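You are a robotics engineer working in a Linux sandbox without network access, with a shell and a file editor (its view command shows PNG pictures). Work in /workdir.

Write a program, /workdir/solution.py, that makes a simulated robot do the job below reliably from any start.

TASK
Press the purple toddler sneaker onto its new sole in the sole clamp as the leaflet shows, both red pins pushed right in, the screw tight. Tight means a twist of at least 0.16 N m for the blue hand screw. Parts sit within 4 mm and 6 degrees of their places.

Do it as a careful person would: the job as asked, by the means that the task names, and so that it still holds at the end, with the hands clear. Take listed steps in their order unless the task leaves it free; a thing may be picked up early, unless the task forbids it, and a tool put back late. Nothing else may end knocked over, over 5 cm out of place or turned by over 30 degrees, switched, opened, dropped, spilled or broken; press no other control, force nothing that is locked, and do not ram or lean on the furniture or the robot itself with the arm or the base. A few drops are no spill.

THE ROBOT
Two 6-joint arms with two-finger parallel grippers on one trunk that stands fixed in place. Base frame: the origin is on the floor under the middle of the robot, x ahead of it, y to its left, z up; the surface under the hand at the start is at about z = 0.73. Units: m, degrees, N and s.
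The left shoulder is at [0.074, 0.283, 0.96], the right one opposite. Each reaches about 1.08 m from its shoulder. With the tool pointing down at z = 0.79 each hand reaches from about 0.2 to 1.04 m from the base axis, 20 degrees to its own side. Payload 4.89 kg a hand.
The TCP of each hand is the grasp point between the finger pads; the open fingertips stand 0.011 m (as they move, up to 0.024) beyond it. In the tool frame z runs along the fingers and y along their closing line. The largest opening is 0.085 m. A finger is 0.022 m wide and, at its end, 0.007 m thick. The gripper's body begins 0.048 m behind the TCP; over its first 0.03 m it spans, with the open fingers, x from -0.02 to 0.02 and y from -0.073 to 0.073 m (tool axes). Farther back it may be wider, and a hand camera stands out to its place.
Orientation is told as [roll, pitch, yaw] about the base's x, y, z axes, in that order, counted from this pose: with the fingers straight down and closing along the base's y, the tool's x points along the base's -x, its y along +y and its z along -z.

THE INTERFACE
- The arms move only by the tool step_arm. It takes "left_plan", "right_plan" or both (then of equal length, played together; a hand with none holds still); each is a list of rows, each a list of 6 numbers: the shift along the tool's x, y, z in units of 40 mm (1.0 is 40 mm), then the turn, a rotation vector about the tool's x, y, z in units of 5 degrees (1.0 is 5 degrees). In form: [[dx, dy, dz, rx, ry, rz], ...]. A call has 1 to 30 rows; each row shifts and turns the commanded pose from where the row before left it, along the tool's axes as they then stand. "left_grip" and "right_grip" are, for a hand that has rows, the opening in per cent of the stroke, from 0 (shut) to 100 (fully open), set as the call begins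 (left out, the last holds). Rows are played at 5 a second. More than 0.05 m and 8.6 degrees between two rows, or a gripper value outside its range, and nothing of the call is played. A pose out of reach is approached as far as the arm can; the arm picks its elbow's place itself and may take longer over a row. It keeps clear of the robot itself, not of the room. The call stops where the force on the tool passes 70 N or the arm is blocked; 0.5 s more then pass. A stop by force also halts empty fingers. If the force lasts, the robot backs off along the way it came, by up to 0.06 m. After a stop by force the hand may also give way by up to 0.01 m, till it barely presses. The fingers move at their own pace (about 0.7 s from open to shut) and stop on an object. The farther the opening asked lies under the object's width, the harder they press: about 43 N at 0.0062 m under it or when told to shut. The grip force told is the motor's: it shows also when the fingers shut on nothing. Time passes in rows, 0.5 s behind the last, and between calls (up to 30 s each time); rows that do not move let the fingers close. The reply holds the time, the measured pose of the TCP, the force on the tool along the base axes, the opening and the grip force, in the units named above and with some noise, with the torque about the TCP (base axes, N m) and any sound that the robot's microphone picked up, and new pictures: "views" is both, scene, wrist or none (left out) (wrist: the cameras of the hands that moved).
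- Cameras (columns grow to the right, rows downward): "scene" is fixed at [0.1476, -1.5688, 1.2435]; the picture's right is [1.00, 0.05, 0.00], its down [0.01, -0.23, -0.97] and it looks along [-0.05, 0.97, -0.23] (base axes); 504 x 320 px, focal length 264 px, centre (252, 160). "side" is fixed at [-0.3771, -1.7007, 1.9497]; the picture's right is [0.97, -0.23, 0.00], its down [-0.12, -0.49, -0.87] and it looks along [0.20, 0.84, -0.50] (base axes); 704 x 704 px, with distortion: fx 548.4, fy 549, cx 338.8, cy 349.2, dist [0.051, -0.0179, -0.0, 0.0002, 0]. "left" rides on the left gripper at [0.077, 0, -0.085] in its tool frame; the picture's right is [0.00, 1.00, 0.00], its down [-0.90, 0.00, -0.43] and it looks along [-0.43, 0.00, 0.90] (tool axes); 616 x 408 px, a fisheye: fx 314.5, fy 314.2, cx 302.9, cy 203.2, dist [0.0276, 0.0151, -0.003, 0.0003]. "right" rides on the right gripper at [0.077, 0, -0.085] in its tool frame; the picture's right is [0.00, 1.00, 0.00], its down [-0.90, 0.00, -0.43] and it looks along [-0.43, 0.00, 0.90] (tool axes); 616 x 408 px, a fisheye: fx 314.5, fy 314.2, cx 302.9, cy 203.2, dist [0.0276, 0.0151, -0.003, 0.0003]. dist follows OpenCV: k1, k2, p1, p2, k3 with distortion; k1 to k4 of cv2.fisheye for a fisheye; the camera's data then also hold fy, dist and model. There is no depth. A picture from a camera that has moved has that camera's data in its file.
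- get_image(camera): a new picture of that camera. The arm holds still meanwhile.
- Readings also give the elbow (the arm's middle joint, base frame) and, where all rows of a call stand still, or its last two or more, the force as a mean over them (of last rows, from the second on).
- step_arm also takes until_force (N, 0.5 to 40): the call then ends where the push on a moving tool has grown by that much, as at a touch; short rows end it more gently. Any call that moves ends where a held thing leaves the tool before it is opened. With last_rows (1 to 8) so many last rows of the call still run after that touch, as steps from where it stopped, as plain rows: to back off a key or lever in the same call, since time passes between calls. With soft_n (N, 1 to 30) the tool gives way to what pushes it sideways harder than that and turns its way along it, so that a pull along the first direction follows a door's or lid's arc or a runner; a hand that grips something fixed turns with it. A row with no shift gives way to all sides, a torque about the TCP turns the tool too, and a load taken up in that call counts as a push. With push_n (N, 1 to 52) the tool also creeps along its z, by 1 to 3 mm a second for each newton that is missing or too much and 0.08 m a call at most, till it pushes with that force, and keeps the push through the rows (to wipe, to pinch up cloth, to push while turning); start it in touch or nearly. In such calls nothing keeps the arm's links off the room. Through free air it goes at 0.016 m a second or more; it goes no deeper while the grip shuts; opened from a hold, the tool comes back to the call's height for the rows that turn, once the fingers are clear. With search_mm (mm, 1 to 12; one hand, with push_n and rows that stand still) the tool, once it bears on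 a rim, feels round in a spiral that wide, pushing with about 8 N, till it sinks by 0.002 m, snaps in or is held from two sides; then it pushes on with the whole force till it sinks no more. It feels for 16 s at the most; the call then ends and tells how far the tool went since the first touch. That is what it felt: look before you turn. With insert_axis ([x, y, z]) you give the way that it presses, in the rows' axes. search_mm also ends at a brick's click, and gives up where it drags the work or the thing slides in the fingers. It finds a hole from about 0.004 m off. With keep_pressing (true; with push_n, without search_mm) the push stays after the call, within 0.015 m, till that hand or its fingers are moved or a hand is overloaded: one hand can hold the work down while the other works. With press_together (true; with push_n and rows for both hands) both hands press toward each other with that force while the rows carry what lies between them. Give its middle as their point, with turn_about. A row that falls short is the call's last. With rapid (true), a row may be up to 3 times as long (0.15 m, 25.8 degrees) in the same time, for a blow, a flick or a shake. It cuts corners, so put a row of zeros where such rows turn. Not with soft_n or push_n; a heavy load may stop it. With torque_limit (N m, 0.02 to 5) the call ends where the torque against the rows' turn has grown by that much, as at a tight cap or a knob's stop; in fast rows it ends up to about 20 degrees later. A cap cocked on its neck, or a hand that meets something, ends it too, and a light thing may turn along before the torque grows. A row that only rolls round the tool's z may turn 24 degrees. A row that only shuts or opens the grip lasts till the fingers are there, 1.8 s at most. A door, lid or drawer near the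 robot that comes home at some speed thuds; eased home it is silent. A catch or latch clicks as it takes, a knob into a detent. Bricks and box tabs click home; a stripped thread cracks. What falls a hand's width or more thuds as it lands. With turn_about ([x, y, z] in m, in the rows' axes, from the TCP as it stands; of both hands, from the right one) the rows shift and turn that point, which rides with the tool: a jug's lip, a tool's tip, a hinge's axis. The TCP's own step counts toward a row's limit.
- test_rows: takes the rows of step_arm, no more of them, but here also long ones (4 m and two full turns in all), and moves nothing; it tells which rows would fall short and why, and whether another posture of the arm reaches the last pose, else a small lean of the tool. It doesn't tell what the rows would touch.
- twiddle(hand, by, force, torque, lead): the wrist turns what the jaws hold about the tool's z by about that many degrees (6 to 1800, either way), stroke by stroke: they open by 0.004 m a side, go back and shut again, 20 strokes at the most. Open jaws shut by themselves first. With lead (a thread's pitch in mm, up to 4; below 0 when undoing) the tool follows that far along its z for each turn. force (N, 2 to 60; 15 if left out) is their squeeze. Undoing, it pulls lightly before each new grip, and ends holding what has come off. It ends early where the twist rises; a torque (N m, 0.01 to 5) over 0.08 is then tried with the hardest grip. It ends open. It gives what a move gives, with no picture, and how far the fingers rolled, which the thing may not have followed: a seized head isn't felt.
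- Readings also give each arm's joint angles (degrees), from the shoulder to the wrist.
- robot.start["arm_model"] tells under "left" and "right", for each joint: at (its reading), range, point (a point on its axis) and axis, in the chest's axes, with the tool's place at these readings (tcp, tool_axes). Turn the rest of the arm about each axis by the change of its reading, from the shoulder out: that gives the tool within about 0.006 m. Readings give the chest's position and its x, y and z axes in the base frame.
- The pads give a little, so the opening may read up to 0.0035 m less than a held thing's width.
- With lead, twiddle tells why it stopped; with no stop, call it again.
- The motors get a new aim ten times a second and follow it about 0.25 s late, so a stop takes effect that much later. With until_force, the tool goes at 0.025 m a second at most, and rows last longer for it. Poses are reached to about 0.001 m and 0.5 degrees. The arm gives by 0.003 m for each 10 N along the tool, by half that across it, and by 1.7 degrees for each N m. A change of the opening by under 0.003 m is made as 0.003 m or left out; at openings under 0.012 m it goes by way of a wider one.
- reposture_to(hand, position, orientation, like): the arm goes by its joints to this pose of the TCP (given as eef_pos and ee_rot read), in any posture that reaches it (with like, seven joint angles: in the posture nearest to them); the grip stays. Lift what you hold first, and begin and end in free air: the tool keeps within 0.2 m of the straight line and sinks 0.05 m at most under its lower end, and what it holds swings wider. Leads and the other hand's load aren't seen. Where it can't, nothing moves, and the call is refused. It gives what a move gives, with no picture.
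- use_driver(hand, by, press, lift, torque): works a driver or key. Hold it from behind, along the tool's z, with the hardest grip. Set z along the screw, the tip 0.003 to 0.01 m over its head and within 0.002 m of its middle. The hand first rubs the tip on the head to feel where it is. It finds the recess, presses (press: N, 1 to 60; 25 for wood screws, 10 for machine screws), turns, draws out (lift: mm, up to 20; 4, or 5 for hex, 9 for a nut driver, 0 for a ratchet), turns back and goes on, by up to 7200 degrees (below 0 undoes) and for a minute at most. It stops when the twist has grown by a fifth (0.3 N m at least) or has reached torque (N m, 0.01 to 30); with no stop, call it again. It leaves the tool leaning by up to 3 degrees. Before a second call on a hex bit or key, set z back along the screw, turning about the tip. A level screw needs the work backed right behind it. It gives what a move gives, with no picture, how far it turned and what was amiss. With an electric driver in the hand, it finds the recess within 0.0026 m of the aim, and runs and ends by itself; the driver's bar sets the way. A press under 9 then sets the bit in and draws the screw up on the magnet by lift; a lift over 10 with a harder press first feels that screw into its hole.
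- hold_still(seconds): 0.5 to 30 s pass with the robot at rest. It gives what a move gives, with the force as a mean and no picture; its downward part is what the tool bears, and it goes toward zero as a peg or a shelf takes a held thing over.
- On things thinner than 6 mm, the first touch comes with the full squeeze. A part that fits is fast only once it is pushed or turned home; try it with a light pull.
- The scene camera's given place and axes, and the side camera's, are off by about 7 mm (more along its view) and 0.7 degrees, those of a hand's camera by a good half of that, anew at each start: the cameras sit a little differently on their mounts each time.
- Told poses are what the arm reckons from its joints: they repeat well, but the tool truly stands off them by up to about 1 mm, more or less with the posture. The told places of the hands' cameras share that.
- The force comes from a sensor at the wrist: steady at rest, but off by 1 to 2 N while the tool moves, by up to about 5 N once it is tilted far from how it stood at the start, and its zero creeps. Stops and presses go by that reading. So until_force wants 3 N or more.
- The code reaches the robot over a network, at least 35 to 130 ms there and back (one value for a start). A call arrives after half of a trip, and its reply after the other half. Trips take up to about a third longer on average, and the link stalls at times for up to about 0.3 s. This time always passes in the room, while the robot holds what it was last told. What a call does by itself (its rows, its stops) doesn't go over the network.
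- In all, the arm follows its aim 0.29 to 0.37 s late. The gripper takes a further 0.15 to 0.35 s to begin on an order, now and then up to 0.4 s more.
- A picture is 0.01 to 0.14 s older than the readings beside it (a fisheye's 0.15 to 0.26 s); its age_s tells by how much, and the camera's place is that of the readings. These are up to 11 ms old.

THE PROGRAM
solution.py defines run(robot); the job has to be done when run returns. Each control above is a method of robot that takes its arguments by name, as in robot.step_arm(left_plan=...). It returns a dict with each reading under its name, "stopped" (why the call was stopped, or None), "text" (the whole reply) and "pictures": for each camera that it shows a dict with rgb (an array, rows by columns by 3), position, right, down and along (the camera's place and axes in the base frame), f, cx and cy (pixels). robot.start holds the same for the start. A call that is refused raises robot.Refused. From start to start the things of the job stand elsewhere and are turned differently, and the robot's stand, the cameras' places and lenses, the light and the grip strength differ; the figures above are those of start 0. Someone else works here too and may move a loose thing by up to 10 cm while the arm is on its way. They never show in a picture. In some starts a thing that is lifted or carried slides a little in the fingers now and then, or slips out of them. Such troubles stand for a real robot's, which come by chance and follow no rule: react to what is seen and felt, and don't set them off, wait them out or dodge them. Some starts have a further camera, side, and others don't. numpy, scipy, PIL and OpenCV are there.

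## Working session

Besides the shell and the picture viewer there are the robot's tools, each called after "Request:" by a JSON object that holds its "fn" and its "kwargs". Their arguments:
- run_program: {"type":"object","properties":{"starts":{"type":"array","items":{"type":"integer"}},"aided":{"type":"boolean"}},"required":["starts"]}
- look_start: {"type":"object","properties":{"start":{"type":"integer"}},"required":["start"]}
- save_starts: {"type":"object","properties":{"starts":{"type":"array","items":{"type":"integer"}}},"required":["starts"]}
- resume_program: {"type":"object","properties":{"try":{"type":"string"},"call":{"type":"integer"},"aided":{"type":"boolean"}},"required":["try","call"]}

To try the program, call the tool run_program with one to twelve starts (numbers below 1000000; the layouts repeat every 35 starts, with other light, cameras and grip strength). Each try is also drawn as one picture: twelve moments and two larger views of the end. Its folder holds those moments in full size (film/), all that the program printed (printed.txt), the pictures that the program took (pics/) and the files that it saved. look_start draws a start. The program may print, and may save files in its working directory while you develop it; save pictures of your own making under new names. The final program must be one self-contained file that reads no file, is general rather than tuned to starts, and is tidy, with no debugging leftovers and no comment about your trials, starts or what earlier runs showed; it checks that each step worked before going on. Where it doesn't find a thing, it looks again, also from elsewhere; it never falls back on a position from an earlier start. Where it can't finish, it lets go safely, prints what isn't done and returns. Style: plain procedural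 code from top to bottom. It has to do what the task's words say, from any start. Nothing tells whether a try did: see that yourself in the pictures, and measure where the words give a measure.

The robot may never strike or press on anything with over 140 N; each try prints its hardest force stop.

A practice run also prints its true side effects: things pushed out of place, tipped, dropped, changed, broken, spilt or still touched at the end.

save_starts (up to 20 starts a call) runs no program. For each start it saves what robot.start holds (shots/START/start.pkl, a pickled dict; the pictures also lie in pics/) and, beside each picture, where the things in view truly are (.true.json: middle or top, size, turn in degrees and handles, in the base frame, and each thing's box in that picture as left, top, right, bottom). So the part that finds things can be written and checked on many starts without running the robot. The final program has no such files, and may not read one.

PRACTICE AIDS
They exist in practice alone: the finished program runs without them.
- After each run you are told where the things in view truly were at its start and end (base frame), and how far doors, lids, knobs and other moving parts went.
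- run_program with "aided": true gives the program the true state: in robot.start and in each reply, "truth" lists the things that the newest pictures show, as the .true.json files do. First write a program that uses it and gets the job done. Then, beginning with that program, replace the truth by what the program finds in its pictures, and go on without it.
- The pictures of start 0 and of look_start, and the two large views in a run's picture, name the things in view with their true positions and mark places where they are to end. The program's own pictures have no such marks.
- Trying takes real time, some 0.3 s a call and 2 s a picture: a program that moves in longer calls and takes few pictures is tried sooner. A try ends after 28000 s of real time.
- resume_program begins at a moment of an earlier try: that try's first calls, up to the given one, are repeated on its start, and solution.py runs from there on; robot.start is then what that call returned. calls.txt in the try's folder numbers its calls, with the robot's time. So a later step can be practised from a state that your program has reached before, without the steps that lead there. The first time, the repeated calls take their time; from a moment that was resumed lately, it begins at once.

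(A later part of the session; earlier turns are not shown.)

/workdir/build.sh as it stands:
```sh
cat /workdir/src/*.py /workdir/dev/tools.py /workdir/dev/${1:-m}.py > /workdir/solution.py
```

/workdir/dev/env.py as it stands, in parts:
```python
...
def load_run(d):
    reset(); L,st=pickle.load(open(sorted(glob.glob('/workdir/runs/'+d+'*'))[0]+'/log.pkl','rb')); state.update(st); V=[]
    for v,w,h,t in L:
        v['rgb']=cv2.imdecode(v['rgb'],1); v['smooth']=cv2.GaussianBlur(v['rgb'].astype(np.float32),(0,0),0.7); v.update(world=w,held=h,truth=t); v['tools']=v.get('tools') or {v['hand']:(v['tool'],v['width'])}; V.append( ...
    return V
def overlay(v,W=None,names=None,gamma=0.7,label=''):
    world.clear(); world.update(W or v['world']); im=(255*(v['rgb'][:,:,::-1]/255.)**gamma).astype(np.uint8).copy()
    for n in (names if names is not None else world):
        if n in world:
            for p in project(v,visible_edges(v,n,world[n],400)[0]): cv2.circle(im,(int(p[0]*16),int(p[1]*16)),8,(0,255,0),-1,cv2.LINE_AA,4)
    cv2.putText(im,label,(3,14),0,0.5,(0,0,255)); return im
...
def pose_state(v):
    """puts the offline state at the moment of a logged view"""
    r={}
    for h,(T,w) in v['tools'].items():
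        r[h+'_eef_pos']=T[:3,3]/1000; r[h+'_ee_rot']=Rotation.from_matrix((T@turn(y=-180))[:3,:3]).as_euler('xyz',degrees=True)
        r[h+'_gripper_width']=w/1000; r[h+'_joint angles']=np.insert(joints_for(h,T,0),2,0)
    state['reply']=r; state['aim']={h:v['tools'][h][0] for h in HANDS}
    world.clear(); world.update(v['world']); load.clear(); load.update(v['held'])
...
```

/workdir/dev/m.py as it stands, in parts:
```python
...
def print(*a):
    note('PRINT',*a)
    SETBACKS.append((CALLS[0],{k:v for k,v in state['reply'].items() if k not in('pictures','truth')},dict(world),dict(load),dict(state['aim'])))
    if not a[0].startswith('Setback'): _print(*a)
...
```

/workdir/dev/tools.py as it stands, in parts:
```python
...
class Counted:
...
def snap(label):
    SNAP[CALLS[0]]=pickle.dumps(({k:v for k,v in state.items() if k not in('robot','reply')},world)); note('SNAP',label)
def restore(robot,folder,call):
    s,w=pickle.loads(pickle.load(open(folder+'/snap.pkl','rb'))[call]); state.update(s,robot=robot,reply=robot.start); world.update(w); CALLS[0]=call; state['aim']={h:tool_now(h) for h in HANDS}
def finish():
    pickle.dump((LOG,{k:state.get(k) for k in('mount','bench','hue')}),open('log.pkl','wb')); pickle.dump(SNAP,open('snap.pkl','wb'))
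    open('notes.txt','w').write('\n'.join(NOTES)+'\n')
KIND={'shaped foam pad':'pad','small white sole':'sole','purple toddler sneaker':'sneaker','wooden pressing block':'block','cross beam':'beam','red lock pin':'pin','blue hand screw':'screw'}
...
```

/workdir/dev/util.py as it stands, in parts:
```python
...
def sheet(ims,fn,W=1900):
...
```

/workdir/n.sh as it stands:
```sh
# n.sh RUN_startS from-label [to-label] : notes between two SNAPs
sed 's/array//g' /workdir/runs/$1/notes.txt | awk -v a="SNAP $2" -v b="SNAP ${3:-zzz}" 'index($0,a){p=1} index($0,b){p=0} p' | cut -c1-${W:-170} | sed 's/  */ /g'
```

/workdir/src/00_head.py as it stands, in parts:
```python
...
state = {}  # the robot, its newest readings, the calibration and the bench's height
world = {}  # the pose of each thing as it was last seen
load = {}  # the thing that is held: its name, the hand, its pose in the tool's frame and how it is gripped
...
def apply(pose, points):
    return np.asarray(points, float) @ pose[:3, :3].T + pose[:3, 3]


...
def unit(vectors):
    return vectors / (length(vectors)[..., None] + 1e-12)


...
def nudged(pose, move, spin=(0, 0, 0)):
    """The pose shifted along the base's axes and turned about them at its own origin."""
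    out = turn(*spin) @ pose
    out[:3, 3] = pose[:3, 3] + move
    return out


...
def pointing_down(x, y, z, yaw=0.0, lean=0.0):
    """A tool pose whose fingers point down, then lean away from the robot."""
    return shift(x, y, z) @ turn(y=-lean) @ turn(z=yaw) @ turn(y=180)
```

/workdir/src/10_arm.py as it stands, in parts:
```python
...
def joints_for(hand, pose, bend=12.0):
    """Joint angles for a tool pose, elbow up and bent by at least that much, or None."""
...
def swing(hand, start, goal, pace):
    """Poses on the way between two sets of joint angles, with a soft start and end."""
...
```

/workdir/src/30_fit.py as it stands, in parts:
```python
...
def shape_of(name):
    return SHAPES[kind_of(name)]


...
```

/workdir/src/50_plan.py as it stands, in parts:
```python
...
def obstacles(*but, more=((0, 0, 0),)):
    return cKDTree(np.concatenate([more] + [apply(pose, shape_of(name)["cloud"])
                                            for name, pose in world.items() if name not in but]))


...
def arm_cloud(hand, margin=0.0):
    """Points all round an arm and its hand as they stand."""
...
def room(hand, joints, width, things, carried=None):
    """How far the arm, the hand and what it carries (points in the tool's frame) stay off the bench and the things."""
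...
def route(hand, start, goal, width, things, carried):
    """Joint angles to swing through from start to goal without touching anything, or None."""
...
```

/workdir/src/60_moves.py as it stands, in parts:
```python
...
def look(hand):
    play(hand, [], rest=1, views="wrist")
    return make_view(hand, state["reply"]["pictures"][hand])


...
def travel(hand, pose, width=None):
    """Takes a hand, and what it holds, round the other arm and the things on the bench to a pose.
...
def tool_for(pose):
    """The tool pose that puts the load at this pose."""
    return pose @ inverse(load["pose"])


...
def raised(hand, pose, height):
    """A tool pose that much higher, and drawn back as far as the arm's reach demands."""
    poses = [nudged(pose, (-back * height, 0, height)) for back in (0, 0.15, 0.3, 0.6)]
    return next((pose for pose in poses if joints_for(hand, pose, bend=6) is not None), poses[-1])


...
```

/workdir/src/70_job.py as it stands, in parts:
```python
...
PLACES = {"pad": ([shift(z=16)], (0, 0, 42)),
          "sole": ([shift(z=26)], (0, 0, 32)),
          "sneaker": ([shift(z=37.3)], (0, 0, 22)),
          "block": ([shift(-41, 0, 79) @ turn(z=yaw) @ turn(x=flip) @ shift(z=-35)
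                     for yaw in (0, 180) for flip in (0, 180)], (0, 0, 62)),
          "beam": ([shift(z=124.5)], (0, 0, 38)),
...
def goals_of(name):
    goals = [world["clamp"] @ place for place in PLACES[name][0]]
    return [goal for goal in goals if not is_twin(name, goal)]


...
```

Request:
{"fn": "run_program", "kwargs": {"starts": [2,6,24,1,5,13,17,18], "aided": true}}

```text
start 2: the program ran to its end; ended at 697 s after 249 calls; force stops 0; side effects: none; picture: runs/022_start2/film.png
truly, at the start (base frame, m): shaped foam pad middle [0.653, 0.272, 0.735], turned -88.0 degrees; small white sole middle [0.796, 0.223, 0.735], turned 3.0 degrees; purple toddler sneaker middle [0.764, -0.235, 0.758], turned 11.0 degrees; wooden pressing block middle [0.94, -0.138, 0.765], turned -61.0 degrees; cross beam middle [0.742, -0.037, 0.745], turned -83.0 degrees; red lock pin middle [0.647, 0.099, 0.739], turned -140.0 degrees; red lock pin middle [0.654, -0.098, 0.739], turned -145.0 degrees; blue hand screw middle [0.932, -0.311, 0.742], turned 178.0 degrees
truly, at the end (base frame, m): shaped foam pad middle [0.86, -0.02, 0.751], turned -91.0 degrees; small white sole middle [0.862, -0.02, 0.761], turned -90.0 degrees; purple toddler sneaker middle [0.861, -0.021, 0.794], turned -91.0 degrees; wooden pressing block middle [0.86, 0.021, 0.809], turned -90.0 degrees; cross beam middle [0.793, -0.009, 0.745], turned -91.0 degrees; red lock pin middle [0.647, 0.099, 0.739], turned -140.0 degrees; red lock pin middle [0.654, -0.098, 0.739], turned -145.0 degrees; blue hand screw middle [0.932, -0.311, 0.742], turned 178.0 degrees; small polishing brush middle [0.74, 0.465, 0.741], turned 0.0 degrees; blue kit box right front ear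 middle [0.702, 0.581, 0.731], turned to -0.0 degrees (shut 90.0, open 0.0); blue kit box inner wall middle [0.653, 0.7, 0.731], turned to 0.0 degrees (shut 90.0, open 0.0); blue kit box wall top middle [0.678, 0.7, 0.731], turned to -0.0 degrees (shut 90.0, open 0.0); blue kit box front wall middle [0.704, 0.7, 0.731], turned to -0.0 degrees (shut 90.0, open 0.0); blue kit box right side middle [0.793, 0.581, 0.731], turned to 0.0 degrees (shut 90.0, open 0.0)
truly, parts that move: blue kit box right front ear turns from 90 (shut) to 0 (open) degrees: -0 at the start, -0 to -0 on the way, -0 at the end; blue kit box inner wall turns from 90 (shut) to 0 (open) degrees: 0 at the start, 0 to 0 on the way, 0 at the end; blue kit box wall top turns from 90 (shut) to 0 (open) degrees: -0 at the start, -0 to -0 on the way, -0 at the end; blue kit box front wall turns from 90 (shut) to 0 (open) degrees: -0 at the start, -0 to -0 on the way, -0 at the end; blue kit box right side turns from 90 (shut) to 0 (open) degrees: 0 at the start, 0 to 0 on the way, 0 at the end; blue kit box right back ear turns from 90 (shut) to 0 (open) degrees: 0 at the start, 0 to 0 on the way, 0 at the end; blue kit box right lid wing turns from 90 (shut) to 0 (open) degrees: 0 at the start, 0 to 0 on the way, 0 at the end
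Not done: the beam could not be put in its place

start 6: the program ran to its end; ended at 922 s after 359 calls; force stops 0; side effects: none; picture: runs/022_start6/film.png
truly, at the start (base frame, m): shaped foam pad middle [0.88, 0.351, 0.735], turned -164.0 degrees; small white sole middle [0.787, 0.196, 0.735], turned -2.0 degrees; purple toddler sneaker middle [0.921, -0.223, 0.758], turned 21.0 degrees; wooden pressing block middle [0.803, -0.361, 0.765], turned -59.0 degrees; cross beam middle [0.698, 0.003, 0.745], turned -85.0 degrees; red lock pin middle [0.782, 0.103, 0.739], turned -42.0 degrees; red lock pin middle [0.762, -0.188, 0.739], turned 147.0 degrees; blue hand screw middle [1.07, -0.241, 0.742], turned 159.0 degrees; small polishing brush middle [0.74, 0.465, 0.741], turned 0.0 degrees
truly, at the end (base frame, m): shaped foam pad middle [0.861, -0.02, 0.751], turned -90.0 degrees; small white sole middle [0.862, -0.02, 0.761], turned -90.0 degrees; purple toddler sneaker middle [0.861, -0.021, 0.794], turned -91.0 degrees; wooden pressing block middle [0.86, 0.02, 0.809], turned -89.0 degrees; cross beam middle [0.86, -0.021, 0.869], turned -90.0 degrees; red lock pin middle [0.856, 0.099, 0.865], turned -90.0 degrees; red lock pin middle [0.855, -0.14, 0.865], turned -90.0 degrees; blue hand screw middle [0.86, 0.02, 0.881], turned 95.0 degrees; small polishing brush middle [0.74, 0.465, 0.741], turned 0.0 degrees; blue kit box right front ear middle [0.702, 0.581, 0.731], turned to -0.0 degrees (shut 90.0, open 0.0); blue kit box inner wall middle [0.653, 0.7, 0.731], turned to 0.0 degrees (shut 90.0, open 0.0); blue kit box wall top middle [0.678, 0.7, 0.731], turned to -0.0 degrees (shut 90.0, open 0.0); blue kit box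 front wall middle [0.704, 0.7, 0.731], turned to -0.0 degrees (shut 90.0, open 0.0); blue kit box right side middle [0.793, 0.581, 0.731], turned to 0.0 degrees (shut 90.0, open 0.0)
truly, parts that move: blue kit box right front ear turns from 90 (shut) to 0 (open) degrees: -0 at the start, -0 to -0 on the way, -0 at the end; blue kit box inner wall turns from 90 (shut) to 0 (open) degrees: 0 at the start, 0 to 0 on the way, 0 at the end; blue kit box wall top turns from 90 (shut) to 0 (open) degrees: -0 at the start, -0 to -0 on the way, -0 at the end; blue kit box front wall turns from 90 (shut) to 0 (open) degrees: -0 at the start, -0 to -0 on the way, -0 at the end; blue kit box right side turns from 90 (shut) to 0 (open) degrees: 0 at the start, 0 to 0 on the way, 0 at the end; blue kit box right back ear turns from 90 (shut) to 0 (open) degrees: 0 at the start, 0 to 0 on the way, 0 at the end; blue kit box right lid wing turns from 90 (shut) to 0 (open) degrees: 0 at the start, 0 to 0 on the way, 0 at the end; blue kit box back wall turns from 90 (shut) to 0 (open) degrees: -0 at the start, -0 to -0 on the way, -0 at the end
Done: the sneaker is pressed onto its sole, both pins are in and the screw is tight.

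start 24: the program ran to its end; ended at 880 s after 352 calls; force stops 0; side effects: none; picture: runs/022_start24/film.png
truly, at the start (base frame, m): shaped foam pad middle [0.788, 0.391, 0.735], turned 131.0 degrees; small white sole middle [0.848, 0.211, 0.735], turned 2.0 degrees; purple toddler sneaker middle [0.773, -0.17, 0.758], turned -7.0 degrees; wooden pressing block middle [0.694, -0.28, 0.765], turned 165.0 degrees; cross beam middle [0.716, 0.028, 0.745], turned -91.0 degrees; red lock pin middle [0.638, 0.319, 0.739], turned -15.0 degrees; red lock pin middle [0.642, -0.199, 0.739], turned -1.0 degrees; blue hand screw middle [0.925, -0.26, 0.766], turned -145.0 degrees
truly, at the end (base frame, m): shaped foam pad middle [0.86, 0.03, 0.751], turned -90.0 degrees; small white sole middle [0.861, 0.03, 0.761], turned -91.0 degrees; purple toddler sneaker middle [0.859, 0.028, 0.794], turned -92.0 degrees; wooden pressing block middle [0.859, 0.071, 0.809], turned 90.0 degrees; cross beam middle [0.86, 0.029, 0.869], turned -90.0 degrees; red lock pin middle [0.856, 0.149, 0.865], turned -90.0 degrees; red lock pin middle [0.855, -0.091, 0.865], turned -90.0 degrees; blue hand screw middle [0.86, 0.07, 0.881], turned -52.0 degrees; small polishing brush middle [0.74, 0.515, 0.741], turned 0.0 degrees; blue kit box right front ear middle [0.702, 0.631, 0.731], turned to -0.0 degrees (shut 90.0, open 0.0); blue kit box inner wall middle [0.653, 0.75, 0.731], turned to 0.0 degrees (shut 90.0, open 0.0); blue kit box right side middle [0.793, 0.631, 0.731], turned to 0.0 degrees (shut 90.0, open 0.0); blue kit box wall top middle [0.678, 0.75, 0.731], turned to -0.0 degrees (shut 90.0, open 0.0); blue kit box front wall middle [0.704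, 0.75, 0.731], turned to -0.0 degrees (shut 90.0, open 0.0)
truly, parts that move: blue kit box right front ear turns from 90 (shut) to 0 (open) degrees: -0 at the start, -0 to -0 on the way, -0 at the end; blue kit box inner wall turns from 90 (shut) to 0 (open) degrees: 0 at the start, 0 to 0 on the way, 0 at the end; blue kit box right side turns from 90 (shut) to 0 (open) degrees: 0 at the start, 0 to 0 on the way, 0 at the end; blue kit box wall top turns from 90 (shut) to 0 (open) degrees: -0 at the start, -0 to -0 on the way, -0 at the end; blue kit box front wall turns from 90 (shut) to 0 (open) degrees: -0 at the start, -0 to -0 on the way, -0 at the end; blue kit box right back ear turns from 90 (shut) to 0 (open) degrees: 0 at the start, 0 to 0 on the way, 0 at the end; blue kit box right lid wing turns from 90 (shut) to 0 (open) degrees: 0 at the start, 0 to 0 on the way, 0 at the end; blue kit box back wall turns from 90 (shut) to 0 (open) degrees: -0 at the start, -0 to -0 on the way, -0 at the end
Done: the sneaker is pressed onto its sole, both pins are in and the screw is tight.

start 1: the program ran to its end; ended at 795 s after 320 calls; force stops 0; side effects: none; picture: runs/022_start1/film.png
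truly, at the start (base frame, m): shaped foam pad middle [0.834, 0.317, 0.735], turned 0.0 degrees; small white sole middle [0.829, 0.231, 0.735], turned 2.0 degrees; purple toddler sneaker middle [0.8, -0.175, 0.758], turned 0.0 degrees; wooden pressing block middle [0.698, -0.276, 0.765], turned -17.0 degrees; cross beam middle [0.706, 0.043, 0.745], turned -109.0 degrees; red lock pin middle [0.665, 0.279, 0.739], turned -27.0 degrees; red lock pin middle [0.65, -0.189, 0.739], turned -99.0 degrees; blue hand screw middle [0.96, -0.268, 0.742], turned -49.0 degrees; small polishing brush middle [0.74, 0.515, 0.741], turned 0.0 degrees
truly, at the end (base frame, m): shaped foam pad middle [0.86, 0.031, 0.751], turned -91.0 degrees; small white sole middle [0.861, 0.03, 0.761], turned -90.0 degrees; purple toddler sneaker middle [0.861, 0.03, 0.794], turned -91.0 degrees; wooden pressing block middle [0.86, 0.071, 0.809], turned -89.0 degrees; cross beam middle [0.86, 0.029, 0.869], turned -90.0 degrees; red lock pin middle [0.855, 0.149, 0.865], turned -90.0 degrees; red lock pin middle [0.855, -0.091, 0.865], turned -90.0 degrees; blue hand screw middle [0.86, 0.07, 0.881], turned 95.0 degrees; small polishing brush middle [0.74, 0.515, 0.741], turned 0.0 degrees; blue kit box right front ear middle [0.702, 0.631, 0.731], turned to -0.0 degrees (shut 90.0, open 0.0); blue kit box inner wall middle [0.653, 0.75, 0.731], turned to 0.0 degrees (shut 90.0, open 0.0); blue kit box right side middle [0.793, 0.631, 0.731], turned to 0.0 degrees (shut 90.0, open 0.0); blue kit box wall top middle [0.678, 0.75, 0.731], turned to -0.0 degrees (shut 90.0, open 0.0); blue kit box front wall middle [0.704, 0.75, 0.731], turned to -0.0 degrees (shut 90.0, open 0.0)
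truly, parts that move: blue kit box right front ear turns from 90 (shut) to 0 (open) degrees: -0 at the start, -0 to -0 on the way, -0 at the end; blue kit box inner wall turns from 90 (shut) to 0 (open) degrees: 0 at the start, 0 to 0 on the way, 0 at the end; blue kit box right side turns from 90 (shut) to 0 (open) degrees: 0 at the start, 0 to 0 on the way, 0 at the end; blue kit box wall top turns from 90 (shut) to 0 (open) degrees: -0 at the start, -0 to -0 on the way, -0 at the end; blue kit box front wall turns from 90 (shut) to 0 (open) degrees: -0 at the start, -0 to -0 on the way, -0 at the end; blue kit box right back ear turns from 90 (shut) to 0 (open) degrees: 0 at the start, 0 to 0 on the way, 0 at the end; blue kit box right lid wing turns from 90 (shut) to 0 (open) degrees: 0 at the start, 0 to 0 on the way, 0 at the end; blue kit box back wall turns from 90 (shut) to 0 (open) degrees: -0 at the start, -0 to -0 on the way, -0 at the end
Done: the sneaker is pressed onto its sole, both pins are in and the screw is tight.

start 5: the program ran to its end; ended at 871 s after 353 calls; force stops 0; side effects: none; picture: runs/022_start5/film.png
truly, at the start (base frame, m): shaped foam pad middle [0.768, 0.379, 0.735], turned -47.0 degrees; small white sole middle [0.812, 0.233, 0.735], turned 4.0 degrees; purple toddler sneaker middle [0.806, -0.167, 0.758], turned -4.0 degrees; wooden pressing block middle [0.966, -0.28, 0.765], turned 20.0 degrees; cross beam middle [0.703, 0.041, 0.745], turned -90.0 degrees; red lock pin middle [0.755, 0.096, 0.739], turned -166.0 degrees; red lock pin middle [0.637, -0.013, 0.739], turned 116.0 degrees; blue hand screw middle [0.83, -0.299, 0.742], turned 161.0 degrees
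truly, at the end (base frame, m): shaped foam pad middle [0.861, 0.031, 0.751], turned -91.0 degrees; small white sole middle [0.862, 0.03, 0.761], turned -90.0 degrees; purple toddler sneaker middle [0.86, 0.029, 0.794], turned -91.0 degrees; wooden pressing block middle [0.86, 0.072, 0.809], turned 91.0 degrees; cross beam middle [0.86, 0.029, 0.869], turned -90.0 degrees; red lock pin middle [0.856, 0.149, 0.865], turned -90.0 degrees; red lock pin middle [0.855, -0.091, 0.865], turned -90.0 degrees; blue hand screw middle [0.86, 0.07, 0.881], turned 93.0 degrees; small polishing brush middle [0.74, 0.515, 0.741], turned 0.0 degrees; blue kit box right front ear middle [0.702, 0.631, 0.731], turned to -0.0 degrees (shut 90.0, open 0.0); blue kit box inner wall middle [0.653, 0.75, 0.731], turned to 0.0 degrees (shut 90.0, open 0.0); blue kit box right side middle [0.793, 0.631, 0.731], turned to 0.0 degrees (shut 90.0, open 0.0); blue kit box wall top middle [0.678, 0.75, 0.731], turned to -0.0 degrees (shut 90.0, open 0.0); blue kit box front wall middle [0.704, 0.75, 0.731], turned to -0.0 degrees (shut 90.0, open 0.0)
truly, parts that move: blue kit box right front ear turns from 90 (shut) to 0 (open) degrees: -0 at the start, -0 to -0 on the way, -0 at the end; blue kit box inner wall turns from 90 (shut) to 0 (open) degrees: 0 at the start, 0 to 0 on the way, 0 at the end; blue kit box right side turns from 90 (shut) to 0 (open) degrees: 0 at the start, 0 to 0 on the way, 0 at the end; blue kit box wall top turns from 90 (shut) to 0 (open) degrees: -0 at the start, -0 to -0 on the way, -0 at the end; blue kit box front wall turns from 90 (shut) to 0 (open) degrees: -0 at the start, -0 to -0 on the way, -0 at the end; blue kit box right back ear turns from 90 (shut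) to 0 (open) degrees: 0 at the start, 0 to 0 on the way, 0 at the end; blue kit box right lid wing turns from 90 (shut) to 0 (open) degrees: 0 at the start, 0 to 0 on the way, 0 at the end
Done: the sneaker is pressed onto its sole, both pins are in and the screw is tight.

start 13: the program ran to its end; ended at 798 s after 318 calls; force stops 0; side effects: none; picture: runs/022_start13/film.png
truly, at the start (base frame, m): shaped foam pad middle [0.959, 0.288, 0.735], turned -82.0 degrees; small white sole middle [0.8, 0.135, 0.735], turned 0.0 degrees; purple toddler sneaker middle [0.753, -0.287, 0.758], turned -10.0 degrees; wooden pressing block middle [0.652, -0.164, 0.765], turned -31.0 degrees; cross beam middle [0.746, -0.075, 0.745], turned -90.0 degrees; red lock pin middle [0.759, 0.234, 0.739], turned -107.0 degrees; red lock pin middle [0.686, -0.034, 0.739], turned -19.0 degrees; blue hand screw middle [0.776, -0.379, 0.742], turned 92.0 degrees; small polishing brush middle [0.74, 0.415, 0.741], turned 0.0 degrees
truly, at the end (base frame, m): shaped foam pad middle [0.86, -0.069, 0.751], turned -91.0 degrees; small white sole middle [0.861, -0.07, 0.761], turned -90.0 degrees; purple toddler sneaker middle [0.861, -0.07, 0.794], turned -91.0 degrees; wooden pressing block middle [0.86, -0.03, 0.809], turned -90.0 degrees; cross beam middle [0.86, -0.071, 0.869], turned -90.0 degrees; red lock pin middle [0.855, 0.049, 0.865], turned -90.0 degrees; red lock pin middle [0.855, -0.191, 0.865], turned -90.0 degrees; blue hand screw middle [0.86, -0.03, 0.881], turned 67.0 degrees; blue kit box right front ear middle [0.702, 0.531, 0.731], turned to -0.0 degrees (shut 90.0, open 0.0); blue kit box inner wall middle [0.653, 0.65,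 0.731], turned to 0.0 degrees (shut 90.0, open 0.0); small polishing brush middle [0.74, 0.415, 0.741], turned 0.0 degrees; blue kit box wall top middle [0.678, 0.65, 0.731], turned to -0.0 degrees (shut 90.0, open 0.0); blue kit box front wall middle [0.704, 0.65, 0.731], turned to -0.0 degrees (shut 90.0, open 0.0); blue kit box right side middle [0.793, 0.531, 0.731], turned to 0.0 degrees (shut 90.0, open 0.0); blue kit box middle [0.793, 0.65, 0.731], turned -90.0 degrees; blue kit box left front ear middle [0.702, 0.769, 0.731], turned to -0.0 degrees (shut 90.0, open 0.0)
truly, parts that move: blue kit box right front ear turns from 90 (shut) to 0 (open) degrees: -0 at the start, -0 to -0 on the way, -0 at the end; blue kit box inner wall turns from 90 (shut) to 0 (open) degrees: 0 at the start, 0 to 0 on the way, 0 at the end; blue kit box wall top turns from 90 (shut) to 0 (open) degrees: -0 at the start, -0 to -0 on the way, -0 at the end; blue kit box front wall turns from 90 (shut) to 0 (open) degrees: -0 at the start, -0 to -0 on the way, -0 at the end; blue kit box right side turns from 90 (shut) to 0 (open) degrees: 0 at the start, 0 to 0 on the way, 0 at the end; blue kit box left front ear turns from 90 (shut) to 0 (open) degrees: -0 at the start, -0 to -0 on the way, -0 at the end; blue kit box right back ear turns from 90 (shut) to 0 (open) degrees: 0 at the start, 0 to 0 on the way, 0 at the end; blue kit box right lid wing turns from 90 (shut) to 0 (open) degrees: 0 at the start, 0 to 0 on the way, 0 at the end
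Done: the sneaker is pressed onto its sole, both pins are in and the screw is tight.

start 17: the program ran to its end; ended at 1076 s after 392 calls; force stops 0; side effects: none; picture: runs/022_start17/film.png
truly, at the start (base frame, m): shaped foam pad middle [0.776, 0.35, 0.735], turned -150.0 degrees; small white sole middle [0.947, 0.215, 0.735], turned -5.0 degrees; purple toddler sneaker middle [0.805, -0.232, 0.758], turned 3.0 degrees; wooden pressing block middle [0.985, -0.11, 0.765], turned -128.0 degrees; cross beam middle [0.697, -0.034, 0.745], turned 68.0 degrees; red lock pin middle [0.734, 0.204, 0.739], turned -144.0 degrees; red lock pin middle [0.653, -0.21, 0.739], turned -70.0 degrees; blue hand screw middle [0.976, -0.26, 0.742], turned 85.0 degrees; small polishing brush middle [0.74, 0.465, 0.741], turned 0.0 degrees
truly, at the end (base frame, m): shaped foam pad middle [0.86, -0.019, 0.751], turned -91.0 degrees; small white sole middle [0.862, -0.02, 0.761], turned -90.0 degrees; purple toddler sneaker middle [0.619, 0.033, 0.756], turned -115.0 degrees; wooden pressing block middle [0.985, -0.11, 0.765], turned -128.0 degrees; cross beam middle [0.606, -0.051, 0.745], turned 162.0 degrees; red lock pin middle [0.734, 0.204, 0.739], turned -144.0 degrees; red lock pin middle [0.653, -0.21, 0.739], turned -70.0 degrees; blue hand screw middle [0.976, -0.26, 0.742], turned 85.0 degrees; small polishing brush middle [0.74, 0.465, 0.741], turned 0.0 degrees; blue kit box right front ear middle [0.702, 0.581, 0.731], turned to -0.0 degrees (shut 90.0, open 0.0); blue kit box inner wall middle [0.653, 0.7, 0.731], turned to 0.0 degrees (shut 90.0, open 0.0); blue kit box wall top middle [0.678, 0.7, 0.731], turned to -0.0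 degrees (shut 90.0, open 0.0); blue kit box front wall middle [0.704, 0.7, 0.731], turned to -0.0 degrees (shut 90.0, open 0.0); blue kit box right side middle [0.793, 0.581, 0.731], turned to 0.0 degrees (shut 90.0, open 0.0)
truly, parts that move: blue kit box right front ear turns from 90 (shut) to 0 (open) degrees: -0 at the start, -0 to -0 on the way, -0 at the end; blue kit box inner wall turns from 90 (shut) to 0 (open) degrees: 0 at the start, 0 to 0 on the way, 0 at the end; blue kit box wall top turns from 90 (shut) to 0 (open) degrees: -0 at the start, -0 to -0 on the way, -0 at the end; blue kit box front wall turns from 90 (shut) to 0 (open) degrees: -0 at the start, -0 to -0 on the way, -0 at the end; blue kit box right side turns from 90 (shut) to 0 (open) degrees: 0 at the start, 0 to 0 on the way, 0 at the end; blue kit box right back ear turns from 90 (shut) to 0 (open) degrees: 0 at the start, 0 to 0 on the way, 0 at the end; blue kit box right lid wing turns from 90 (shut) to 0 (open) degrees: 0 at the start, 0 to 0 on the way, 0 at the end; blue kit box back wall turns from 90 (shut) to 0 (open) degrees: -0 at the start, -0 to -0 on the way, -0 at the end
Not done: the sneaker could not be put in its place

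start 18: the program ran to its end; ended at 872 s after 349 calls; force stops 0; side effects: none; picture: runs/022_start18/film.png
truly, at the start (base frame, m): shaped foam pad middle [0.729, 0.271, 0.735], turned 6.0 degrees; small white sole middle [0.747, 0.174, 0.735], turned 2.0 degrees; purple toddler sneaker middle [0.794, -0.245, 0.758], turned 2.0 degrees; wooden pressing block middle [0.684, -0.094, 0.765], turned -22.0 degrees; cross beam middle [0.757, -0.017, 0.745], turned -92.0 degrees; red lock pin middle [0.652, 0.036, 0.739], turned 82.0 degrees; red lock pin middle [0.697, -0.347, 0.739], turned 62.0 degrees; blue hand screw middle [0.864, -0.358, 0.742], turned -125.0 degrees
truly, at the end (base frame, m): shaped foam pad middle [0.86, -0.019, 0.751], turned -91.0 degrees; small white sole middle [0.86, -0.02, 0.761], turned -90.0 degrees; purple toddler sneaker middle [0.861, -0.02, 0.794], turned -91.0 degrees; wooden pressing block middle [0.859, 0.02, 0.809], turned 91.0 degrees; cross beam middle [0.859, -0.019, 0.869], turned -90.0 degrees; red lock pin middle [0.855, -0.139, 0.865], turned -90.0 degrees; red lock pin middle [0.855, 0.101, 0.865], turned -90.0 degrees; blue hand screw middle [0.859, 0.022, 0.881], turned -171.0 degrees; small polishing brush middle [0.74, 0.465, 0.741], turned 0.0 degrees; blue kit box right front ear middle [0.702, 0.581, 0.731], turned to -0.0 degrees (shut 90.0, open 0.0); blue kit box inner wall middle [0.653, 0.7, 0.731], turned to 0.0 degrees (shut 90.0, open 0.0); blue kit box wall top middle [0.678, 0.7, 0.731], turned to -0.0 degrees (shut 90.0, open 0.0); blue kit box front wall middle [0.704, 0.7, 0.731], turned to -0.0 degrees (shut 90.0, open 0.0); blue kit box right side middle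 [0.793, 0.581, 0.731], turned to 0.0 degrees (shut 90.0, open 0.0)
truly, parts that move: blue kit box right front ear turns from 90 (shut) to 0 (open) degrees: -0 at the start, -0 to -0 on the way, -0 at the end; blue kit box inner wall turns from 90 (shut) to 0 (open) degrees: 0 at the start, 0 to 0 on the way, 0 at the end; blue kit box wall top turns from 90 (shut) to 0 (open) degrees: -0 at the start, -0 to -0 on the way, -0 at the end; blue kit box front wall turns from 90 (shut) to 0 (open) degrees: -0 at the start, -0 to -0 on the way, -0 at the end; blue kit box right side turns from 90 (shut) to 0 (open) degrees: 0 at the start, 0 to 0 on the way, 0 at the end; blue kit box right back ear turns from 90 (shut) to 0 (open) degrees: 0 at the start, 0 to 0 on the way, 0 at the end; blue kit box right lid wing turns from 90 (shut) to 0 (open) degrees: 0 at the start, 0 to 0 on the way, 0 at the end
Done: the sneaker is pressed onto its sole, both pins are in and the screw is tight.
```

```bash
cd /workdir; W=200 sh n.sh 022_start2 beam | head -50; echo; W=200 sh n.sh 022_start17 sneaker | head -70
```

```text
[c177 v69] SNAP beam
[c177 v69] plan beam True 0.82 12.00 [-0.02 0.17 -0.98] [ 0. 0.17 -0.98]
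[c181 v70] pick beam right 0.01 [-1.52 1.95 0. 0. 0. 5.26] 0.46 [(([793., -9., 745.]), -91.0, 0)]
[c181 v70] PRINT Setback: the beam is no longer where it was
[c188 v73] find beam 0.49 [793.12 -8.52 730.04 -0. -0. -91.16] [(([793., -9., 745.]), -91.0, 0)]
[c188 v73] PRINT Setback: no grip reaches the beam
[c194 v76] find beam 0.57 [792.82 -8.37 730.04 -0. -0. -91.11] [(([793., -9., 745.]), -91.0, 0)]
[c194 v76] PRINT Setback: no grip reaches the beam
[c200 v79] find beam 0.61 [792.77 -8.33 730.04 -0. -0. -91.11] [(([793., -9., 745.]), -91.0, 0)]
[c200 v79] PRINT Setback: no grip reaches the beam
[c206 v82] find beam 0.61 [792.78 -8.37 730.04 -0. -0. -91.11] [(([793., -9., 745.]), -91.0, 0)]
[c206 v82] PRINT Setback: no grip reaches the beam
[c212 v85] find beam 0.62 [792.81 -8.42 730.04 -0. -0. -91.11] [(([793., -9., 745.]), -91.0, 0)]
[c212 v85] PRINT Setback: no grip reaches the beam
[c218 v88] find beam 0.60 [792.95 -8.38 730.04 -0. -0. -91.13] [(([793., -9., 745.]), -91.0, 0)]
[c218 v88] PRINT Setback: no grip reaches the beam
[c224 v91] find beam 0.60 [792.95 -8.35 730.04 -0. -0. -91.11] [(([793., -9., 745.]), -91.0, 0)]
[c224 v91] PRINT Setback: no grip reaches the beam
[c230 v94] find beam 0.60 [792.9 -8.37 730.04 -0. -0. -91.09] [(([793., -9., 745.]), -91.0, 0)]
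[c230 v94] PRINT Setback: no grip reaches the beam
[c236 v97] find beam 0.60 [792.83 -8.35 730.04 -0. -0. -91.1 ] [(([793., -9., 745.]), -91.0, 0)]
[c236 v97] PRINT Setback: no grip reaches the beam
[c242 v100] find beam 0.60 [792.9 -8.36 730.04 -0. -0. -91.1 ] [(([793., -9., 745.]), -91.0, 0)]
[c242 v100] PRINT Setback: no grip reaches the beam
[c248 v103] find beam 0.59 [792.84 -8.37 730.04 -0. -0. -91.12] [(([793., -9., 745.]), -91.0, 0)]
[c248 v103] PRINT Setback: no grip reaches the beam
[c248 v103] PRINT Not done: the beam could not be put in its place

[c82 v35] SNAP sneaker
[c82 v35] plan sneaker True 0.30 12.00 [-0.34 -0.01 -0.94] [ 0.01 0.34 -0.94]
[c86 v36] pick sneaker right 0.01 [-0.39 7.69 0. 0. 0. 5.27] 0.43 [(([ 749., -275., 758.]), 4.0, 0)]
[c86 v36] PRINT Setback: the sneaker is no longer where it was
[c93 v39] find sneaker 0.48 [ 748.07 -274.25 732.74 -0.39 0.55 4.08] [(([ 749., -275., 758.]), 4.0, 0)]
[c93 v39] plan sneaker True 0.31 12.00 [-0.35 -0.02 -0.94] [ 0.01 0.34 -0.94]
[c96 v40] pick sneaker right 0.39 [ 1.22 0.46 0.01 -0. -0. 0.11] 0.23 [(([ 749., -275., 758.]), 4.0, 0)]
[c99 v41] between 0.30 None [ 0.21 1.15 -0.58]
[c100 v41] shut 56 47.10 3.70 [0.03 1.06 2.51]
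[c101 v42] load 0.28 0.84 [ 0.62 -1.74 -0.43 -0.2 0.65 -0.44] 47.10
[c105 v42] PRINT Setback: the right hand did not get where it was sent
[c107 v42] PRINT Setback: stopped in row 17 (right hand): the held thing left the tool; the commanded pose is now the measured one
[c151 v59] find sneaker 0.08 [620.94 48.04 729.83 0. 0. 53.22] [(([619., 33., 756.]), -115.0, 170)]
[c151 v59] PRINT Setback: the sneaker was not found
[c181 v73] find sneaker 0.07 [620.35 47.73 729.83 0. 0. 53.93] [(([619., 33., 756.]), -115.0, 170)]
[c181 v73] PRINT Setback: the sneaker was not found
[c211 v87] find sneaker 0.07 [620.1 38.15 729.83 0. 0. 62.2 ] [(([619., 33., 756.]), -115.0, 170)]
[c211 v87] PRINT Setback: the sneaker was not found
[c241 v101] find sneaker 0.07 [619.95 37.23 729.83 0. 0. 62.55] [(([619., 33., 756.]), -115.0, 170)]
[c241 v101] PRINT Setback: the sneaker was not found
[c271 v115] find sneaker 0.07 [620.73 48.27 729.83 0. 0. 53.22] [(([619., 33., 756.]), -115.0, 170)]
[c271 v115] PRINT Setback: the sneaker was not found
[c301 v129] find sneaker 0.08 [621.15 47.67 729.83 0. 0. 53.44] [(([619., 33., 756.]), -115.0, 170)]
[c301 v129] PRINT Setback: the sneaker was not found
[c331 v143] find sneaker 0.07 [620.51 48.3 729.83 0. 0. 53.73] [(([619., 33., 756.]), -115.0, 170)]
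[c331 v143] PRINT Setback: the sneaker was not found
[c361 v157] find sneaker 0.08 [619.53 47.78 729.83 0. 0. 55.32] [(([619., 33., 756.]), -115.0, 170)]
[c361 v157] PRINT Setback: the sneaker was not found
[c391 v171] find sneaker 0.07 [620.36 48.38 729.83 0. 0. 53.79] [(([619., 33., 756.]), -115.0, 170)]
[c391 v171] PRINT Setback: the sneaker was not found
[c391 v171] PRINT Not done: the sneaker could not be put in its place
```

```bash
cd /workdir && sed -n '100,112p' runs/022_start17/calls.txt | cut -c1-260; python - <<'E'
import pickle,numpy as np
np.set_printoptions(precision=1,suppress=True,linewidth=200)
S=pickle.load(open('/workdir/runs/022_start17/setbacks.pkl','rb'))
for c,r,w,l,a in S[1:3]:
    print(c); print(r['text'][:1500]); print(a['right'])
E
```

```text
100 264.2 s step_arm
101 265.2 s step_arm
102 267.4 s step_arm
103 274.6 s step_arm
104 275.8 s step_arm
105 276.7 s step_arm
106 278.2 s step_arm
107 283.0 s step_arm
108 284.5 s step_arm
109 289.0 s step_arm
110 290.8 s step_arm
111 292.9 s step_arm
112 295.0 s step_arm
105
time: 276.7
left_eef_pos: [0.5185, 0.4792, 1.0191]
left_ee_rot: [-0.1, -0.2, 0.2]
left_ft_force: [0.5, -0.6, -0.2]
left_ft_torque: [0.08, 0.08, 0.02]
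left_gripper_width: 0.064
left_finger_force: 0.0
left_joint angles: [-24.3, -4.1, 0.0, 112.4, 108.4, 89.8, -24.1]
left_elbow: [0.0358, 0.4012, 1.384]
right_eef_pos: [0.8598, 0.0063, 0.822]
right_ee_rot: [1.6, 18.4, -91.5]
right_ft_force: [-0.3, -10.2, 16.3]
right_ft_torque: [-0.02, 0.7, 0.21]
right_gripper_width: 0.0844
right_finger_force: 19.4
right_joint angles: [15.0, 63.4, 0.0, 43.1, 113.4, 72.8, 107.7]
right_elbow: [0.4249, -0.3151, 1.15]
right joints allow a turn about the tool's z of: [60.0, -280.0]
chest position: [-0.0005, -0.0002, 0.96]
chest axes: [[1.0, 0.0, 0.0004], [0.0, 1.0, 0.0002], [-0.0004, -0.0002, 1.0]]
[[  0.    1.    0.  859.8]
 [  0.9  -0.    0.3   6.3]
 [  0.3   0.   -0.9 822. ]
 [  0.    0.    0.    1. ]]
107
time: 283.0
left_eef_pos: [0.5188, 0.4795, 1.0187]
left_ee_rot: [-0.2, -0.2, 0.2]
left_ft_force: [0.0, -1.0, -0.2]
left_ft_torque: [0.14, 0.0, 0.01]
left_gripper_width: 0.064
left_finger_force: 0.0
left_joint angles: [-24.3, -4.1, 0.0, 112.4, 108.4, 89.8, -24.1]
left_elbow: [0.035, 0.401, 1.384]
right_eef_pos: [0.7131, 0.0696, 0.8333]
right_ee_rot: [2.4, 3.9, -21.3]
right_ft_force: [0.2, 0.2, 0.3]
right_ft_torque: [-0.01, -0.06, -0.04]
right_gripper_width: 0.046
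right_finger_force: 3.6
right_joint angles: [26.1, 53.0, 0.0, 57.9, 110.0, 85.6, 47.4]
right_elbow: [0.362, -0.2649, 1.2159]
right joints allow a turn about the tool's z of: [120.0, -220.0]
chest position: [0.0001, 0.0001, 0.9601]
chest axes: [[1.0, 0.0, 0.0], [0.0, 1.0, 0.0], [0.0, 0.0, 1.0]]
stopped in row 17 (right hand): the held thing left the tool; the commanded pose is now the measured one
[[ -0.9   0.4  -0.  713.1]
 [  0.4   0.9   0.1  69.6]
 [  0.1   0.   -1.  833.3]
 [  0.    0.    0.    1. ]]
```

View /workdir/runs/022_start17/film.png

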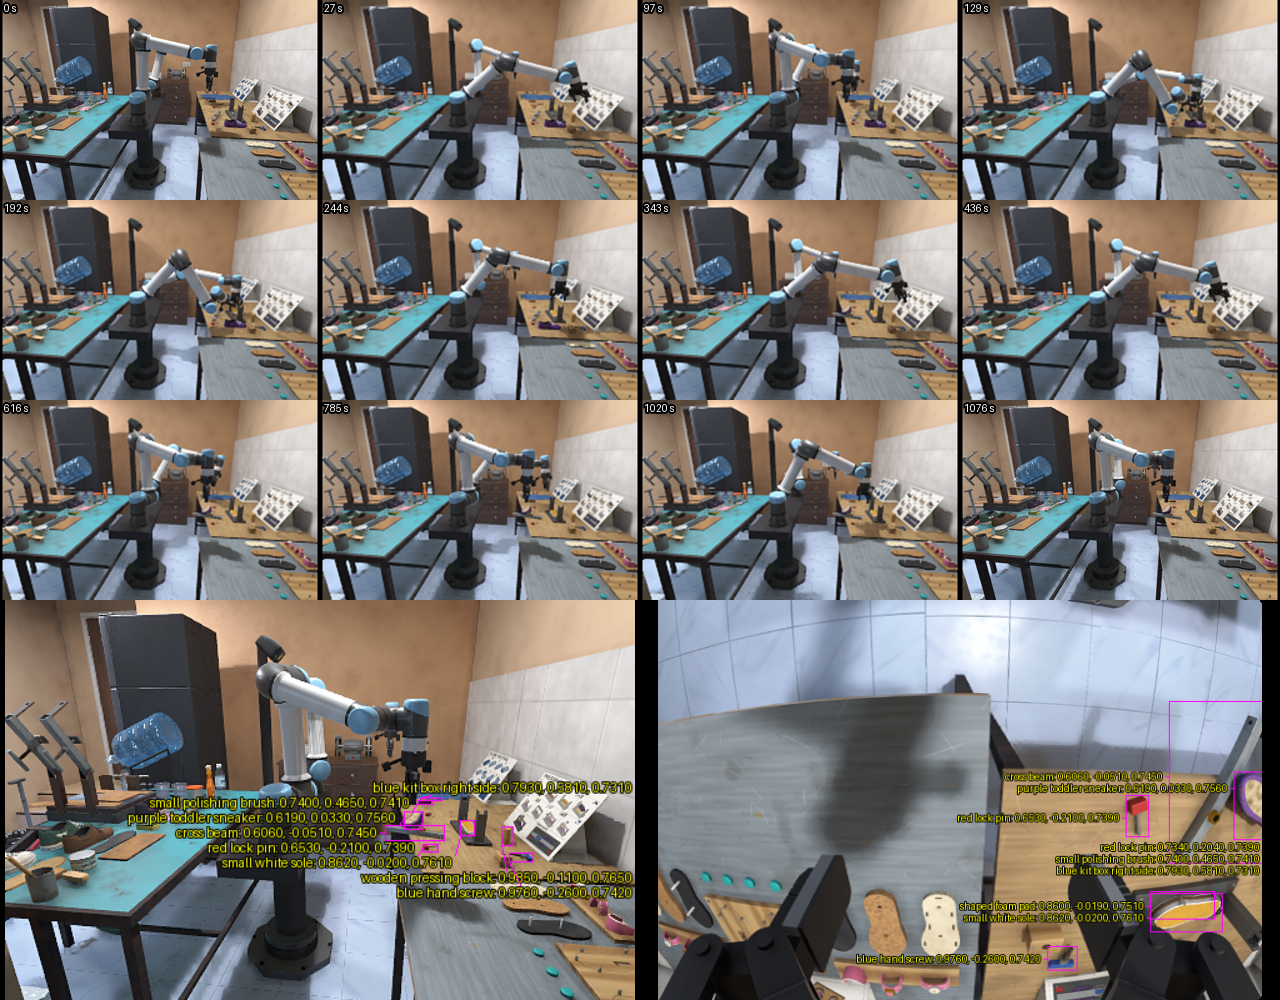

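```bash
cd /workdir && cat > /tmp/a.py <<'E'
exec(open('/workdir/dev/env.py').read())
V=load_run('022_start17'); 
S=pickle.load(open('/workdir/runs/022_start17/setbacks.pkl','rb'))
pose_state(V[42]); c,r,w,l,a=S[1]; load.update(l)
hand='right'; name='sneaker'
T=raised(hand,state['aim'][hand],30)
way=world['clamp'][:3,:3]@PLACES[name][1]
G=tool_for(nudged(goals_of(name)[0],way+12*unit(way)))
print(G)
carried=apply(load['pose'],shape_of(name)['cloud'][::2]); things=obstacles(name,more=arm_cloud('left'))
R=route(hand,joints_for(hand,T),joints_for(hand,G,6),47,things,carried)
for a,b in zip(R,R[1:]):
    print('seg')
    for P in swing(hand,a,b,22):
        j=joints_for(hand,P,0); print(P[:3,3],j[5].round(),round(room(hand,j,47,things,carried),1))
print({k:v[:3,3] for k,v in world.items()})
E
python /tmp/a.py
```

```text
[[  0.03   1.     0.01 858.86]
 [  0.94  -0.03   0.33   5.82]
 [  0.33   0.    -0.94 827.28]
 [  0.     0.     0.     1.  ]]
seg
[ 722.24 -276.86  796.4 ] -1.0 25.0
[ 715.58 -275.79  804.86] -2.0 25.0
[ 704.14 -274.08  818.68] -2.0 25.0
[ 692.3  -272.49  832.15] -3.0 25.0
[ 683.78 -271.45  841.36] -3.0 25.0
[ 680.07 -271.02  845.26] -3.0 25.0
seg
[ 683.6  -265.46  845.61] -0.0 25.0
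[ 690.21 -254.72  846.37] 5.0 25.0
[ 699.93 -238.04  847.8 ] 13.0 25.0
[ 709.2  -221.    849.53] 21.0 25.0
[ 717.99 -203.62  851.56] 29.0 25.0
[ 726.55 -185.34  853.99] 37.0 25.0
[ 734.31 -167.31  856.65] 45.0 25.0
[ 741.75 -148.41  859.73] 53.0 25.0
[ 748.58 -129.23  863.13] 61.0 23.5
[ 754.78 -109.78  866.86] 69.0 18.2
[760.49 -89.5  871.04] 77.0 16.6
[765.35 -69.6  875.42] 85.0 20.0
[769.52 -49.52 880.12] 94.0 25.0
[772.97 -29.29 885.12] 102.0 25.0
[774.86 -15.73 888.62] 107.0 25.0
[775.61  -9.55 890.26] 110.0 25.0
seg
[782.    -8.21 886.38] 109.0 25.0
[794.49  -5.65 878.42] 109.0 25.0
[811.31  -2.36 866.81] 109.0 24.2
[827.34   0.6  854.71] 108.0 18.4
[843.59   3.4  841.23] 108.0 19.1
[853.88   5.06 831.98] 107.0 20.9
[858.86   5.82 827.28] 107.0 21.7
{'clamp': array([859.02, -19.36, 729.83]), 'leaflet': array([1164.56,  -73.02,  729.83]), 'stand': array([ 888.55, -324.5 ,  729.83]), 'brush': array([739.49, 464.93, 729.83]), 'pad': array([858.69, -19.26, 746.02]), 'sole': array([859.99, -19.27, 756.38]), 'block': array([ 983.46, -109.75,  729.83]), 'beam': array([695.8 , -33.13, 729.83]), 'first pin': array([724.82, 216.39, 738.83]), 'second pin': array([ 637.97, -214.05,  738.83]), 'screw': array([1002.98, -261.95,  738.63]), 'sneaker': array([ 750.54, -274.21,  734.56])}
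```

```bash
cd /workdir && cat > dev/r1.py <<'E'
def run(robot):
    r=robot.start; print(r['text'][:900])
    S=pickle.load(open('/workdir/runs/022_start17/snap.pkl','rb'))
    restore(Counted(robot),'/workdir/runs/022_start17',82)
    look('right')
    travel('left',pointing_down(700,200,900,-50,45),85)
    look('left'); print(state['reply']['truth'] and [(t['name'],t['centre'],t.get('yaw'),t.get('tilt')) for t in state['reply']['truth'] if t['name'] in KIND])
    finish()
E
sh build.sh r1
```

```text
(no output)
```

Request:
{"fn": "resume_program", "kwargs": {"try": "022_start17", "call": 103, "aided": true}}

```text
start 17: the program ran to its end; ended at 283 s after 4 calls; force stops 0; side effects: sp shoe is still touched; picture: runs/023_start17/film.png
truly, at the start (base frame, m): shaped foam pad middle [0.776, 0.35, 0.735], turned -150.0 degrees; small white sole middle [0.947, 0.215, 0.735], turned -5.0 degrees; purple toddler sneaker middle [0.805, -0.232, 0.758], turned 3.0 degrees; wooden pressing block middle [0.985, -0.11, 0.765], turned -128.0 degrees; cross beam middle [0.697, -0.034, 0.745], turned 68.0 degrees; red lock pin middle [0.734, 0.204, 0.739], turned -144.0 degrees; red lock pin middle [0.653, -0.21, 0.739], turned -70.0 degrees; blue hand screw middle [0.976, -0.26, 0.742], turned 85.0 degrees; small polishing brush middle [0.74, 0.465, 0.741], turned 0.0 degrees
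truly, at the end (base frame, m): shaped foam pad middle [0.86, -0.019, 0.751], turned -91.0 degrees; small white sole middle [0.862, -0.02, 0.761], turned -90.0 degrees; purple toddler sneaker middle [0.826, 0.008, 0.797], turned -172.0 degrees; wooden pressing block middle [0.985, -0.11, 0.765], turned -128.0 degrees; cross beam middle [0.697, -0.034, 0.745], turned 68.0 degrees; red lock pin middle [0.734, 0.204, 0.739], turned -144.0 degrees; red lock pin middle [0.653, -0.21, 0.739], turned -70.0 degrees; blue hand screw middle [0.976, -0.26, 0.742], turned 85.0 degrees; press leaflet middle [1.165, -0.073, 0.863], turned -90.0 degrees; small polishing brush middle [0.74, 0.465, 0.741], turned 0.0 degrees; blue kit box right front ear middle [0.702, 0.581, 0.731], turned to -0.0 degrees (shut 90.0, open 0.0); blue kit box right side middle [0.793, 0.581, 0.731], turned to 0.0 degrees (shut 90.0, open 0.0)
truly, parts that move: blue kit box right front ear turns from 90 (shut) to 0 (open) degrees: -0 at the start, -0 to -0 on the way, -0 at the end; blue kit box inner wall turns from 90 (shut) to 0 (open) degrees: 0 at the start, 0 to 0 on the way, 0 at the end; blue kit box wall top turns from 90 (shut) to 0 (open) degrees: -0 at the start, -0 to -0 on the way, -0 at the end; blue kit box front wall turns from 90 (shut) to 0 (open) degrees: -0 at the start, -0 to -0 on the way, -0 at the end; blue kit box right side turns from 90 (shut) to 0 (open) degrees: 0 at the start, 0 to 0 on the way, 0 at the end; blue kit box right back ear turns from 90 (shut) to 0 (open) degrees: 0 at the start, 0 to 0 on the way, 0 at the end; blue kit box right lid wing turns from 90 (shut) to 0 (open) degrees: 0 at the start, 0 to 0 on the way, 0 at the end; blue kit box back wall turns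 from 90 (shut) to 0 (open) degrees: -0 at the start, -0 to -0 on the way, -0 at the end
time: 274.6
left_eef_pos: [0.5181, 0.4794, 1.0193]
left_ee_rot: [-0.2, -0.2, 0.2]
left_ft_force: [0.6, -0.5, -0.2]
left_ft_torque: [0.07, 0.11, 0.01]
left_gripper_width: 0.064
left_finger_force: 0.1
left_joint angles: [-24.3, -4.1, 0.0, 112.4, 108.4, 89.8, -24.1]
left_elbow: [0.035, 0.4009, 1.3841]
right_eef_pos: [0.8576, 0.0043, 0.8407]
right_ee_rot: [-2.5, 19.8, -92.2]
right_ft_force: [-2.1, -4.1, 25.1]
right_ft_torque: [0.22, 1.59, 0.28]
right_gripper_width: 0.0663
right_finger_force: 22.9
right_joint angles: [14.2, 64.0, 0.0, 38.4, 105.7, 70.3, 106.6]
right_elbow: [0.4291, -0.3189, 1.1459]
right joints allow a turn about the tool's z of: [60.0, -280.0]
chest position: [-0.0006, 0.0, 0.9601]
chest axes: [[1.0, 0.0, 0.0007], [0.0, 1.0, 0.0001], [-0.0007, -0.0001, 1.0]]
[('shaped foam pad', [0.86, -0.019, 0.751], -91.0, 0), ('small white sole', [0.862, -0.02, 0.761], -90.0, 0), ('purple toddler sneaker', [0.826, 0.008, 0.797], -172.0, 95), ('wooden pressing block', [0.985, -0.11, 0.765], -128.0, 0), ('cross beam', [0.697, -0.034, 0.745], 68.0, 0), ('red lock pin', [0.734, 0.204, 0.739], -144.0, 0), ('red lock pin', [0.653, -0.21, 0.739], -70.0, 0), ('blue hand screw', [0.976, -0.26, 0.742], 85.0, 97)]
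```

```bash
cd /workdir && cat > /tmp/a.py <<'E'
exec(open('/workdir/dev/env.py').read())
V=load_run('022_start17'); a=[overlay(V[i],names=[],label=str(i)) for i in (41,42)]
V=load_run('023_start17'); sheet(a+[overlay(v,names=[]) for v in V],'/workdir/v/a.png')
E
python /tmp/a.py
```

```text
(no output)
```

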